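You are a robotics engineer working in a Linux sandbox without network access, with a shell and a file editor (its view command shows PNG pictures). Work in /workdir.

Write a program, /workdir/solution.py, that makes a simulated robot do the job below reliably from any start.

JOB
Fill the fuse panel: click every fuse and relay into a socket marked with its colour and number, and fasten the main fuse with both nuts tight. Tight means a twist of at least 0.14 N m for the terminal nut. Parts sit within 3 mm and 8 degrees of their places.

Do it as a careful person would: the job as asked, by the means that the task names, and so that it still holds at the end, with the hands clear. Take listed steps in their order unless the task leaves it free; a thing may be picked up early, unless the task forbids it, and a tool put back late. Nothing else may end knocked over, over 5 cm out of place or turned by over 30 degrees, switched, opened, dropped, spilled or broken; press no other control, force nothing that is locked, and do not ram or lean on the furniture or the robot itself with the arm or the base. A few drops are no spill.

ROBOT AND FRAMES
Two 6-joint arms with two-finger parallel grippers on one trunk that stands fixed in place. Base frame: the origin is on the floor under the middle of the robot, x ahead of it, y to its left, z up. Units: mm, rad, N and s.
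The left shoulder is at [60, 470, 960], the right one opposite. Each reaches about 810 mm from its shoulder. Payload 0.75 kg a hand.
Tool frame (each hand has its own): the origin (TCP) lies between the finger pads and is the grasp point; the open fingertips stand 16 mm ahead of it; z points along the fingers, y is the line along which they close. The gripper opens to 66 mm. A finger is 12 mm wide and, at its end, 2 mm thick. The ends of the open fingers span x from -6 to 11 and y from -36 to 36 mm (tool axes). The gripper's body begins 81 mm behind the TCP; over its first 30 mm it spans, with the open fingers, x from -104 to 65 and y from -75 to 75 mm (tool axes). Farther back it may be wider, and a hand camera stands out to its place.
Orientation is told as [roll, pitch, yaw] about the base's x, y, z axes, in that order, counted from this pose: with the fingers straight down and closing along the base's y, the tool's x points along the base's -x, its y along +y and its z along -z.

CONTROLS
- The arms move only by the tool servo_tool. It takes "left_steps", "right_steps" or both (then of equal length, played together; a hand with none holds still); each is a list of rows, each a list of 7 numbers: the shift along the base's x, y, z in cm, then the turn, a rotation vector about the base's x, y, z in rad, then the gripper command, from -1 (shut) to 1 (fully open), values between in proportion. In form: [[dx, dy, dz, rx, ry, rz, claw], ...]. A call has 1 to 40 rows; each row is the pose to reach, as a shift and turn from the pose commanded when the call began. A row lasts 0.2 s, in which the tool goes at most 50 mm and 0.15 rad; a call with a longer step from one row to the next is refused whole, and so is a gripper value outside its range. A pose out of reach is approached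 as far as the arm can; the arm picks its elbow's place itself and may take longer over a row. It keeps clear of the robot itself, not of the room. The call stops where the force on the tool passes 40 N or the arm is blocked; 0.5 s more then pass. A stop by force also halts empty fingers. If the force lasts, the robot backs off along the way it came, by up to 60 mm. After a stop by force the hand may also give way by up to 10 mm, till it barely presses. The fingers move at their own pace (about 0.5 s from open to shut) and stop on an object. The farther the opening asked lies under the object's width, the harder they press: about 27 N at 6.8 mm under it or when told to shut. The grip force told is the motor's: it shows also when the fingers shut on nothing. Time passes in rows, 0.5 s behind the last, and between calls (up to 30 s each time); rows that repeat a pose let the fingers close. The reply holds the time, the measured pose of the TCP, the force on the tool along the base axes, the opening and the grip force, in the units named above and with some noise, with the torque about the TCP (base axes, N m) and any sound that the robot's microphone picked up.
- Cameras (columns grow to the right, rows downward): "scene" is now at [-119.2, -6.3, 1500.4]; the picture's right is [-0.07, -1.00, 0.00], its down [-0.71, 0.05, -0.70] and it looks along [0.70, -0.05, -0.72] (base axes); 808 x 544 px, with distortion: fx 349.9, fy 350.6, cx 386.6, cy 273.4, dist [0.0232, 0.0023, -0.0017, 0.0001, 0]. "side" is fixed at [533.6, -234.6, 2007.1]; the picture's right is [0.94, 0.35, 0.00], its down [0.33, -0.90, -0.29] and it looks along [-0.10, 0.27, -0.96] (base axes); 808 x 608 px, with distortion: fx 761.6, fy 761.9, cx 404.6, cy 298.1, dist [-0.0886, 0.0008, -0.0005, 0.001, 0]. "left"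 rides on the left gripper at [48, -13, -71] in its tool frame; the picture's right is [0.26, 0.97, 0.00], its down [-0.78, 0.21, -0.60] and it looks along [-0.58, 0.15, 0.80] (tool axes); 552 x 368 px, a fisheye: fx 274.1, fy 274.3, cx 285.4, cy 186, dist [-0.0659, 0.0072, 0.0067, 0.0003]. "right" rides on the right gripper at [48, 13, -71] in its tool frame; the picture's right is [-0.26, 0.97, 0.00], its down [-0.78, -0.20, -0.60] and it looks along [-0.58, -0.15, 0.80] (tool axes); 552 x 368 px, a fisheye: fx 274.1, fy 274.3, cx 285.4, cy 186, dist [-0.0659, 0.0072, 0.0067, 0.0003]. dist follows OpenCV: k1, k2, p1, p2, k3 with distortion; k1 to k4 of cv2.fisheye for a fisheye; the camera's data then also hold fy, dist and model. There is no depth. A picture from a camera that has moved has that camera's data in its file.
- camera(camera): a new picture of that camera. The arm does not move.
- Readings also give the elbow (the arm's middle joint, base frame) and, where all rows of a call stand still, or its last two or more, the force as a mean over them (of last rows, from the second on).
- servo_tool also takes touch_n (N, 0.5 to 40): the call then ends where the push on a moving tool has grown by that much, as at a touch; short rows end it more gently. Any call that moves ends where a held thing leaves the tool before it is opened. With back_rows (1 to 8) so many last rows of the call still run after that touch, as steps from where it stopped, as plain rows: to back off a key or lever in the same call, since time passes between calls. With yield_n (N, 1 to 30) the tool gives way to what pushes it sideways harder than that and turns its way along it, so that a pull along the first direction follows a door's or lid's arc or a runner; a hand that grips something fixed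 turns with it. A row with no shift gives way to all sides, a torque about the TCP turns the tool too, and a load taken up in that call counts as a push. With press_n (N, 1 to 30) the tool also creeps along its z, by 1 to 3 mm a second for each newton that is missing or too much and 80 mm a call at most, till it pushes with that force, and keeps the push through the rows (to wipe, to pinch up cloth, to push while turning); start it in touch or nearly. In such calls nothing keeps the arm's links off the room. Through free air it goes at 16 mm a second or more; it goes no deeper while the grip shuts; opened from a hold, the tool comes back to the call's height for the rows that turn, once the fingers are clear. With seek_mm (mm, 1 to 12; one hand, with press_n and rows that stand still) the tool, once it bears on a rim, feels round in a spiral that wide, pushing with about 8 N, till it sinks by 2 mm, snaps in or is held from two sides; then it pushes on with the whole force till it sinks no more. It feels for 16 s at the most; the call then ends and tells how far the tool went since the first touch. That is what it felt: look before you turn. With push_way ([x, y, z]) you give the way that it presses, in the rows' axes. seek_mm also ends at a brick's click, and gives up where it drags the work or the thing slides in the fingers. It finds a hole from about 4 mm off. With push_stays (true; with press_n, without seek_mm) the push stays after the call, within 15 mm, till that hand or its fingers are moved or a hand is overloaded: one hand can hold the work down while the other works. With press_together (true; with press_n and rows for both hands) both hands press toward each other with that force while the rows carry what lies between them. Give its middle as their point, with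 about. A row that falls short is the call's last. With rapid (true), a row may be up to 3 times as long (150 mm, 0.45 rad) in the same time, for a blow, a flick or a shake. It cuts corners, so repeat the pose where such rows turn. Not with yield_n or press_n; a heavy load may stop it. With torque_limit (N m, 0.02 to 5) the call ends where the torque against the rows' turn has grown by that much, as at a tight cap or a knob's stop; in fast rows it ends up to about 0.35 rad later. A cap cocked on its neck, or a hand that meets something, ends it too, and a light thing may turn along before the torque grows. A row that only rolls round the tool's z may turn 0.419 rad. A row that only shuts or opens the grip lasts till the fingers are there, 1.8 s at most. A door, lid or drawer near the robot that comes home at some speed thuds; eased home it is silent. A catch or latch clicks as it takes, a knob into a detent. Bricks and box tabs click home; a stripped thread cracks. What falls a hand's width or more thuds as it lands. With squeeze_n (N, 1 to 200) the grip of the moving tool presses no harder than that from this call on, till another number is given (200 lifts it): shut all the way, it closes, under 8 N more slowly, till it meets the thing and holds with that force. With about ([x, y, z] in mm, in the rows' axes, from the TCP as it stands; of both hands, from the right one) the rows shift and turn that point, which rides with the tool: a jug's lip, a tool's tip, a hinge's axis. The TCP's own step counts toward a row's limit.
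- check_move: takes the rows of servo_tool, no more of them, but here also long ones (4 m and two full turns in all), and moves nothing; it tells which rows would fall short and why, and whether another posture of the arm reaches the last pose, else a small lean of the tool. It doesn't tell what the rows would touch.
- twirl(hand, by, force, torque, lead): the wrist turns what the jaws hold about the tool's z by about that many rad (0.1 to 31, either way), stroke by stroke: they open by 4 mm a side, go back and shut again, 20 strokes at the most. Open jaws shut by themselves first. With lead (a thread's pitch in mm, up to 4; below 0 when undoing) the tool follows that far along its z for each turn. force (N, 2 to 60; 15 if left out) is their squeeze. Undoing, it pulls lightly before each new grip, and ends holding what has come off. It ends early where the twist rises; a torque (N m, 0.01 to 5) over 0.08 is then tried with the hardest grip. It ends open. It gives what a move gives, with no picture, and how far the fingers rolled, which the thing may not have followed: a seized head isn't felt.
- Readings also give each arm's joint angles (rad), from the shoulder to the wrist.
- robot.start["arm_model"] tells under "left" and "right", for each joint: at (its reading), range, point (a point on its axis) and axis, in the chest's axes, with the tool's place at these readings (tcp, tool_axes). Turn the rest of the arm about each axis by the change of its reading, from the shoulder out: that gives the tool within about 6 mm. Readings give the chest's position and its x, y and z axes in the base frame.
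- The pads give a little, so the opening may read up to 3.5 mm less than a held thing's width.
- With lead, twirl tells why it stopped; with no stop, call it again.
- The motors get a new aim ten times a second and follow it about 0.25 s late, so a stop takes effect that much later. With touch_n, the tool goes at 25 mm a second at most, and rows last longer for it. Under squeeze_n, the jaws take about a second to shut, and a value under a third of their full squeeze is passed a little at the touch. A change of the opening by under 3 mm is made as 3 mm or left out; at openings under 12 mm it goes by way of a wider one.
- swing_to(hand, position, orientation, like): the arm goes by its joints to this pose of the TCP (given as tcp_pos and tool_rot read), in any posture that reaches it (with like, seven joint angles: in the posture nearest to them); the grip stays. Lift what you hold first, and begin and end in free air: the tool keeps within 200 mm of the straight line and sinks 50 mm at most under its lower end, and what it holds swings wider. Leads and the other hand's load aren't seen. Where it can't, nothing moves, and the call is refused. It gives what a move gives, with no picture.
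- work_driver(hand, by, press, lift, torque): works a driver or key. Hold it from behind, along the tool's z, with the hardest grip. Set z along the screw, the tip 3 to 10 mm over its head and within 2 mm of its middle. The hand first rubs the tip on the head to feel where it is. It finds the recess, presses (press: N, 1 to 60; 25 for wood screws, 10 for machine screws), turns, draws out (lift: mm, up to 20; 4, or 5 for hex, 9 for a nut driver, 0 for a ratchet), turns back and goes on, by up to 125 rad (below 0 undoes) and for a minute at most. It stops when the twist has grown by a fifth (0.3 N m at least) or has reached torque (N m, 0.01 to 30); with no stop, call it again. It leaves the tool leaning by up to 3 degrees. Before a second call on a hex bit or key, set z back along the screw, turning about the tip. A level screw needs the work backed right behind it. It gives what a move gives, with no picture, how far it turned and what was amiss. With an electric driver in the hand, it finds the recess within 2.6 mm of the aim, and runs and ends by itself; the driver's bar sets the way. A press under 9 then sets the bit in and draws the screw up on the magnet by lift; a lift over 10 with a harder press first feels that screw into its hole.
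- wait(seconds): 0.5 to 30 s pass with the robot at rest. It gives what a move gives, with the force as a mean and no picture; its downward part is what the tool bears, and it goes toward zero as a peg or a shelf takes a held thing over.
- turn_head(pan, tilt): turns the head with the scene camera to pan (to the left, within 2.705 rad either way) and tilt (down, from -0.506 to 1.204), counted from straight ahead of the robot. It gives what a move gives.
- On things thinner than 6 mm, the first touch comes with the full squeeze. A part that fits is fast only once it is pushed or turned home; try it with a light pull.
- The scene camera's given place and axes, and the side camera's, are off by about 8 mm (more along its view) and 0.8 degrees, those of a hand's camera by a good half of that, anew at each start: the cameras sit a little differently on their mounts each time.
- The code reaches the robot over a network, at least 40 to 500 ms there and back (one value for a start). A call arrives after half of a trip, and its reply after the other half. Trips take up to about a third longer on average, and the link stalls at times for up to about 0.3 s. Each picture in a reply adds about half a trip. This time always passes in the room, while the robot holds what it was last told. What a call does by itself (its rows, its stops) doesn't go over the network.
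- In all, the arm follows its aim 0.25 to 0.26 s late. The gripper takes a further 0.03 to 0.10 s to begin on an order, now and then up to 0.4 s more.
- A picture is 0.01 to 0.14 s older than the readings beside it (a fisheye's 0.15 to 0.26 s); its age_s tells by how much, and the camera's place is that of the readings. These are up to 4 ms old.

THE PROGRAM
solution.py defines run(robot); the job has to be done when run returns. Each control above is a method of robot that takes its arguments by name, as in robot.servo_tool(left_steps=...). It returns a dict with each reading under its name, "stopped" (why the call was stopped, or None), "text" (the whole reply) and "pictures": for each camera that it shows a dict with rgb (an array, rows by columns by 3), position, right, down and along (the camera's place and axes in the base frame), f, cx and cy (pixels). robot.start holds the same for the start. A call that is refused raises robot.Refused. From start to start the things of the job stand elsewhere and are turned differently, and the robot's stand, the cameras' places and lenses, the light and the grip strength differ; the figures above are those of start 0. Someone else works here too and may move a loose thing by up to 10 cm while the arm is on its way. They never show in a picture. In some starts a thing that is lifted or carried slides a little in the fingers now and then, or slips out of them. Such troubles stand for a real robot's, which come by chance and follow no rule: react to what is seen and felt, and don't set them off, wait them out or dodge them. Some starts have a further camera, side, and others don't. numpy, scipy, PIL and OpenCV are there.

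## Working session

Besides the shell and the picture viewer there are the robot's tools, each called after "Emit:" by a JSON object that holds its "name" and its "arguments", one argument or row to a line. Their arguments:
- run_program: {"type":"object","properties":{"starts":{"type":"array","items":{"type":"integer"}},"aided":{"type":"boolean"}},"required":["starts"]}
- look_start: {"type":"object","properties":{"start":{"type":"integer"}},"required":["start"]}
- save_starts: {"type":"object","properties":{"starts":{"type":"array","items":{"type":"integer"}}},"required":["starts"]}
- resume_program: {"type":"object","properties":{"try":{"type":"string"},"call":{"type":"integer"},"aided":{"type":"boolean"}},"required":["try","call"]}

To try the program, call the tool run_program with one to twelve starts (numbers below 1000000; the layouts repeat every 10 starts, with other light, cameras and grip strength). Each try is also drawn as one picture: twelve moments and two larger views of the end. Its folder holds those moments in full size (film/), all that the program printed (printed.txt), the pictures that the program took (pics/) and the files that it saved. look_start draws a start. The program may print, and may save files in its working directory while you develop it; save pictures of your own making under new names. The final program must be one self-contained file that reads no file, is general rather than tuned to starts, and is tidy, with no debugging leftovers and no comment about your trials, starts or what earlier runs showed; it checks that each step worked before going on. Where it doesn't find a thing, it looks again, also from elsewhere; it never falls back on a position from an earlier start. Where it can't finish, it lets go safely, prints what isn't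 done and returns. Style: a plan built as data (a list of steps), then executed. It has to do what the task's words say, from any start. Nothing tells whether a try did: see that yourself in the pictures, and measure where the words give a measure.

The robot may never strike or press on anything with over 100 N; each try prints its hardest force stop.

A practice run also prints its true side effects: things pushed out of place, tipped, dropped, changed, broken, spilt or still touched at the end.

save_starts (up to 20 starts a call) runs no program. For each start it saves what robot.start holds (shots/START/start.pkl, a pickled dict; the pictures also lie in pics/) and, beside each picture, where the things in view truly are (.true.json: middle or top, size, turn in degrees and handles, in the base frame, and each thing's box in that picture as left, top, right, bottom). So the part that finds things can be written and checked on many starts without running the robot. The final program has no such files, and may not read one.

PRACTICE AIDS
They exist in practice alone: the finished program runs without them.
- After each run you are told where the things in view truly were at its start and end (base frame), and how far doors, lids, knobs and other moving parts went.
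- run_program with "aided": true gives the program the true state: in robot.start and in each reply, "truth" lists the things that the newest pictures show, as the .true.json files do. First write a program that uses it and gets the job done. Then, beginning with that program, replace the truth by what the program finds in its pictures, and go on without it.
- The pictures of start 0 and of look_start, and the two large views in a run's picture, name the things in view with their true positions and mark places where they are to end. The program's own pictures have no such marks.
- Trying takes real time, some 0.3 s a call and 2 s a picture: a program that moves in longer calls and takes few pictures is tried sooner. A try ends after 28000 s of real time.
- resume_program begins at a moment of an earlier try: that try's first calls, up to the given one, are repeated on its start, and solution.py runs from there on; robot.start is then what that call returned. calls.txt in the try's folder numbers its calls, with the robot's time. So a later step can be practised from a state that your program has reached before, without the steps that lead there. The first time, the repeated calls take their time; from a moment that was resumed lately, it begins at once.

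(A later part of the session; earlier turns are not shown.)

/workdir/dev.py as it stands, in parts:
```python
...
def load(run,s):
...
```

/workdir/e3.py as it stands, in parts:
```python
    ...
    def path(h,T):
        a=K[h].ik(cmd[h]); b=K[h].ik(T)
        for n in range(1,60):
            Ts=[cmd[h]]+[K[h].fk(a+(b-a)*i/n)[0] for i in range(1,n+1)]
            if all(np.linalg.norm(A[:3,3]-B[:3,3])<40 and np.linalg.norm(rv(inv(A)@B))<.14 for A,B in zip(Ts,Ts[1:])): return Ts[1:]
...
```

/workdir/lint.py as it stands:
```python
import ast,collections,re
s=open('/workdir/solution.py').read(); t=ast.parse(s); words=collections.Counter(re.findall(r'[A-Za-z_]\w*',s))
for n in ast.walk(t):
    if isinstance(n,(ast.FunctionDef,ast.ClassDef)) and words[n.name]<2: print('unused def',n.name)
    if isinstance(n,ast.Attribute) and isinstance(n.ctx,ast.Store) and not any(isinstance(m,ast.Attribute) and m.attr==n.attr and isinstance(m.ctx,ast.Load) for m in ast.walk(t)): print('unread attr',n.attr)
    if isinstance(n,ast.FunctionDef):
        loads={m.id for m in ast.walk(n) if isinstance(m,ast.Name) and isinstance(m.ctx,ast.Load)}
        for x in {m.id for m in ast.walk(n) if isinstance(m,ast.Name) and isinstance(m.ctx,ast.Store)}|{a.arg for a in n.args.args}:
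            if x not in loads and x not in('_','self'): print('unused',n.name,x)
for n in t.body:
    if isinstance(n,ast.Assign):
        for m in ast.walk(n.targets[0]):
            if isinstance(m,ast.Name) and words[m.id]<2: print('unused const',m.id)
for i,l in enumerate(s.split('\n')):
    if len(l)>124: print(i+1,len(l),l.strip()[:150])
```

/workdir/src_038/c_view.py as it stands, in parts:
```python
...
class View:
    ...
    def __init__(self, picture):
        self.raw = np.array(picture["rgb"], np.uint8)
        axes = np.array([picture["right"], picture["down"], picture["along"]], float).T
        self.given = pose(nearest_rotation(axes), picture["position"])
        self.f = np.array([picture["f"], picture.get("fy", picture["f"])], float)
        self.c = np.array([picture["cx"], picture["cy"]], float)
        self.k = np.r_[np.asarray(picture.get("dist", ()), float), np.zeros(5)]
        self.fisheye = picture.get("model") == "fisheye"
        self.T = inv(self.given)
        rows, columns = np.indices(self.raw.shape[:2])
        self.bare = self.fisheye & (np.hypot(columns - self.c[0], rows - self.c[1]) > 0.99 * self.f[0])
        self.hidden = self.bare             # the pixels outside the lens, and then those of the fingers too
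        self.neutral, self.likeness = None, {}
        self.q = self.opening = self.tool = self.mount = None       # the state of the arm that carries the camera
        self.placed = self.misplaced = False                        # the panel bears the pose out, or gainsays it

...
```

View /workdir/v/s95.png

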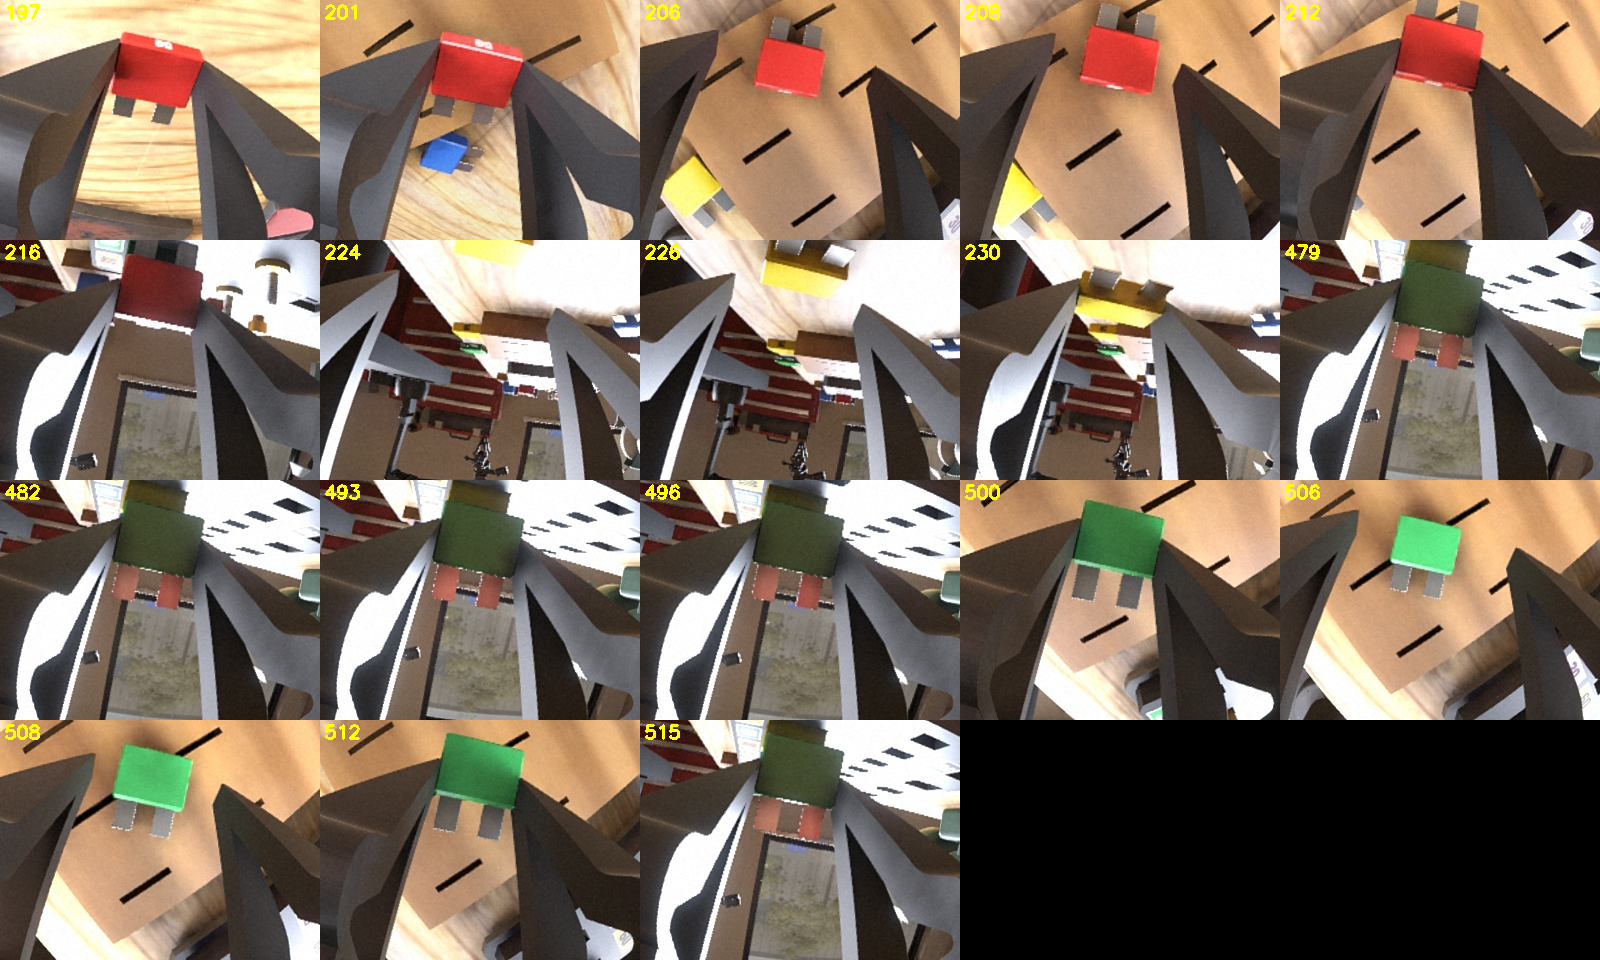

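```bash
cd /workdir; python3 - <<'E'
import cv2,glob,numpy as np,os,json
n=lambda f:int(os.path.basename(f).split('_')[0])
A=[];B=[]
for s in (90,91,93,94,95,97):
    d=f'runs/038_start{s}'
    fs=sorted(glob.glob(d+'/pics/*_left.png')+glob.glob(d+'/pics/*_right.png'),key=n)
    im=cv2.imread(fs[-1]); cv2.putText(im,f'{s} {os.path.basename(fs[-1])}',(4,20),0,.6,(0,255,255),2); A.append(im)
    f=sorted(glob.glob(d+'/film/*.png'))[-1]; im=cv2.imread(f); h,w=im.shape[:2]
    c=json.load(open(d+'/pics/000_scene.json'))
    P={90:(530,82),95:(530,82),93:(573,31)}.get(s,(478,132))
    v=np.array([*P,830])-np.array(c['position']); x,y,z=[v@np.array(c[k]) for k in('right','down','along')]
    k=w/808; u,vv=int((c['cx']+c['f']*x/z)*k),int((c['cy']+c['f']*y/z)*k); r=int(70*k)
    cr=cv2.resize(im[max(0,vv-r*2//3):vv+r*2//3,max(0,u-r):u+r],(552,368),interpolation=cv2.INTER_CUBIC); cv2.putText(cr,str(s),(4,20),0,.6,(0,255,255),2); B.append(cr)
cv2.imwrite('v/end38a.png',np.vstack([np.hstack(A[:3]),np.hstack(A[3:])]))
cv2.imwrite('v/end38b.png',np.vstack([np.hstack(B[:3]),np.hstack(B[3:])]))
E
```

```text
(no output)
```

View /workdir/v/end38a.png

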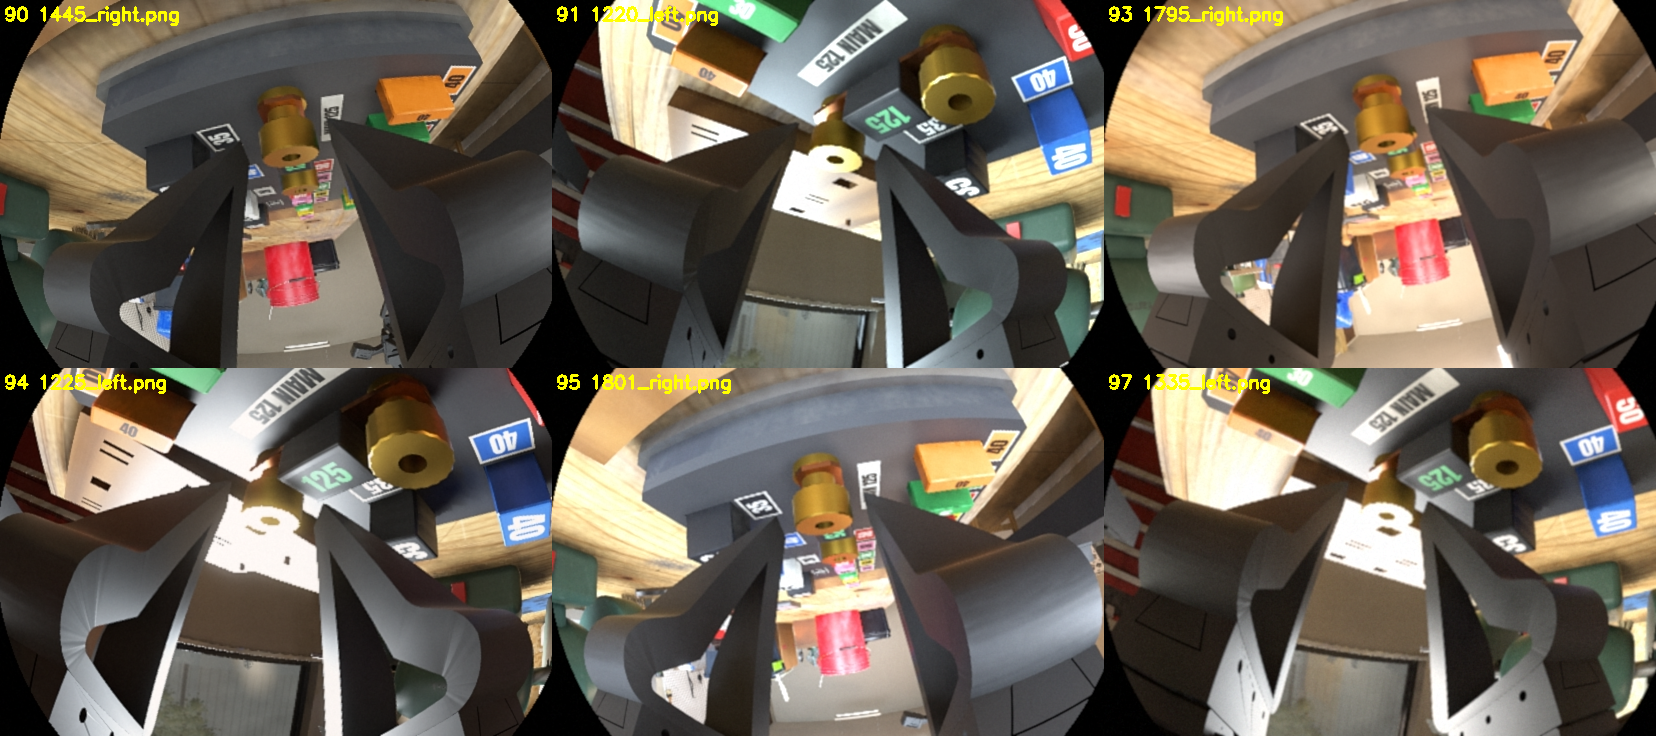

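View /workdir/v/end38b.png

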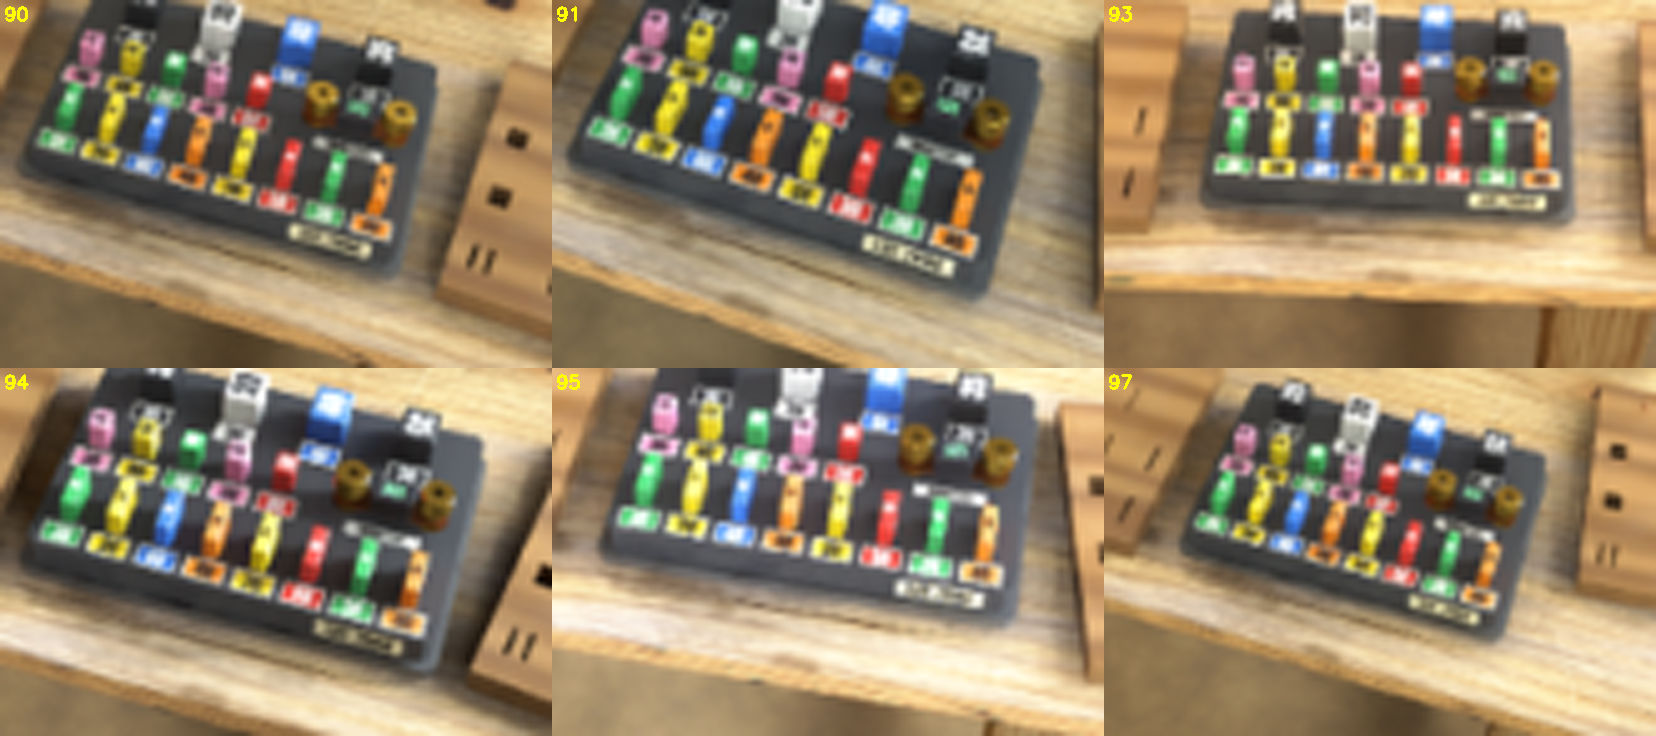

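```bash
cd /workdir; cmp solution.py runs/038_start97/solution.py && echo identical; python3 lint.py; grep -n -i -E "open\(|pickle|imwrite|truth|debug|trial|TODO|\brun [0-9]|start [0-9]" solution.py; wc -l solution.py
```

```text
identical
2411 solution.py
```

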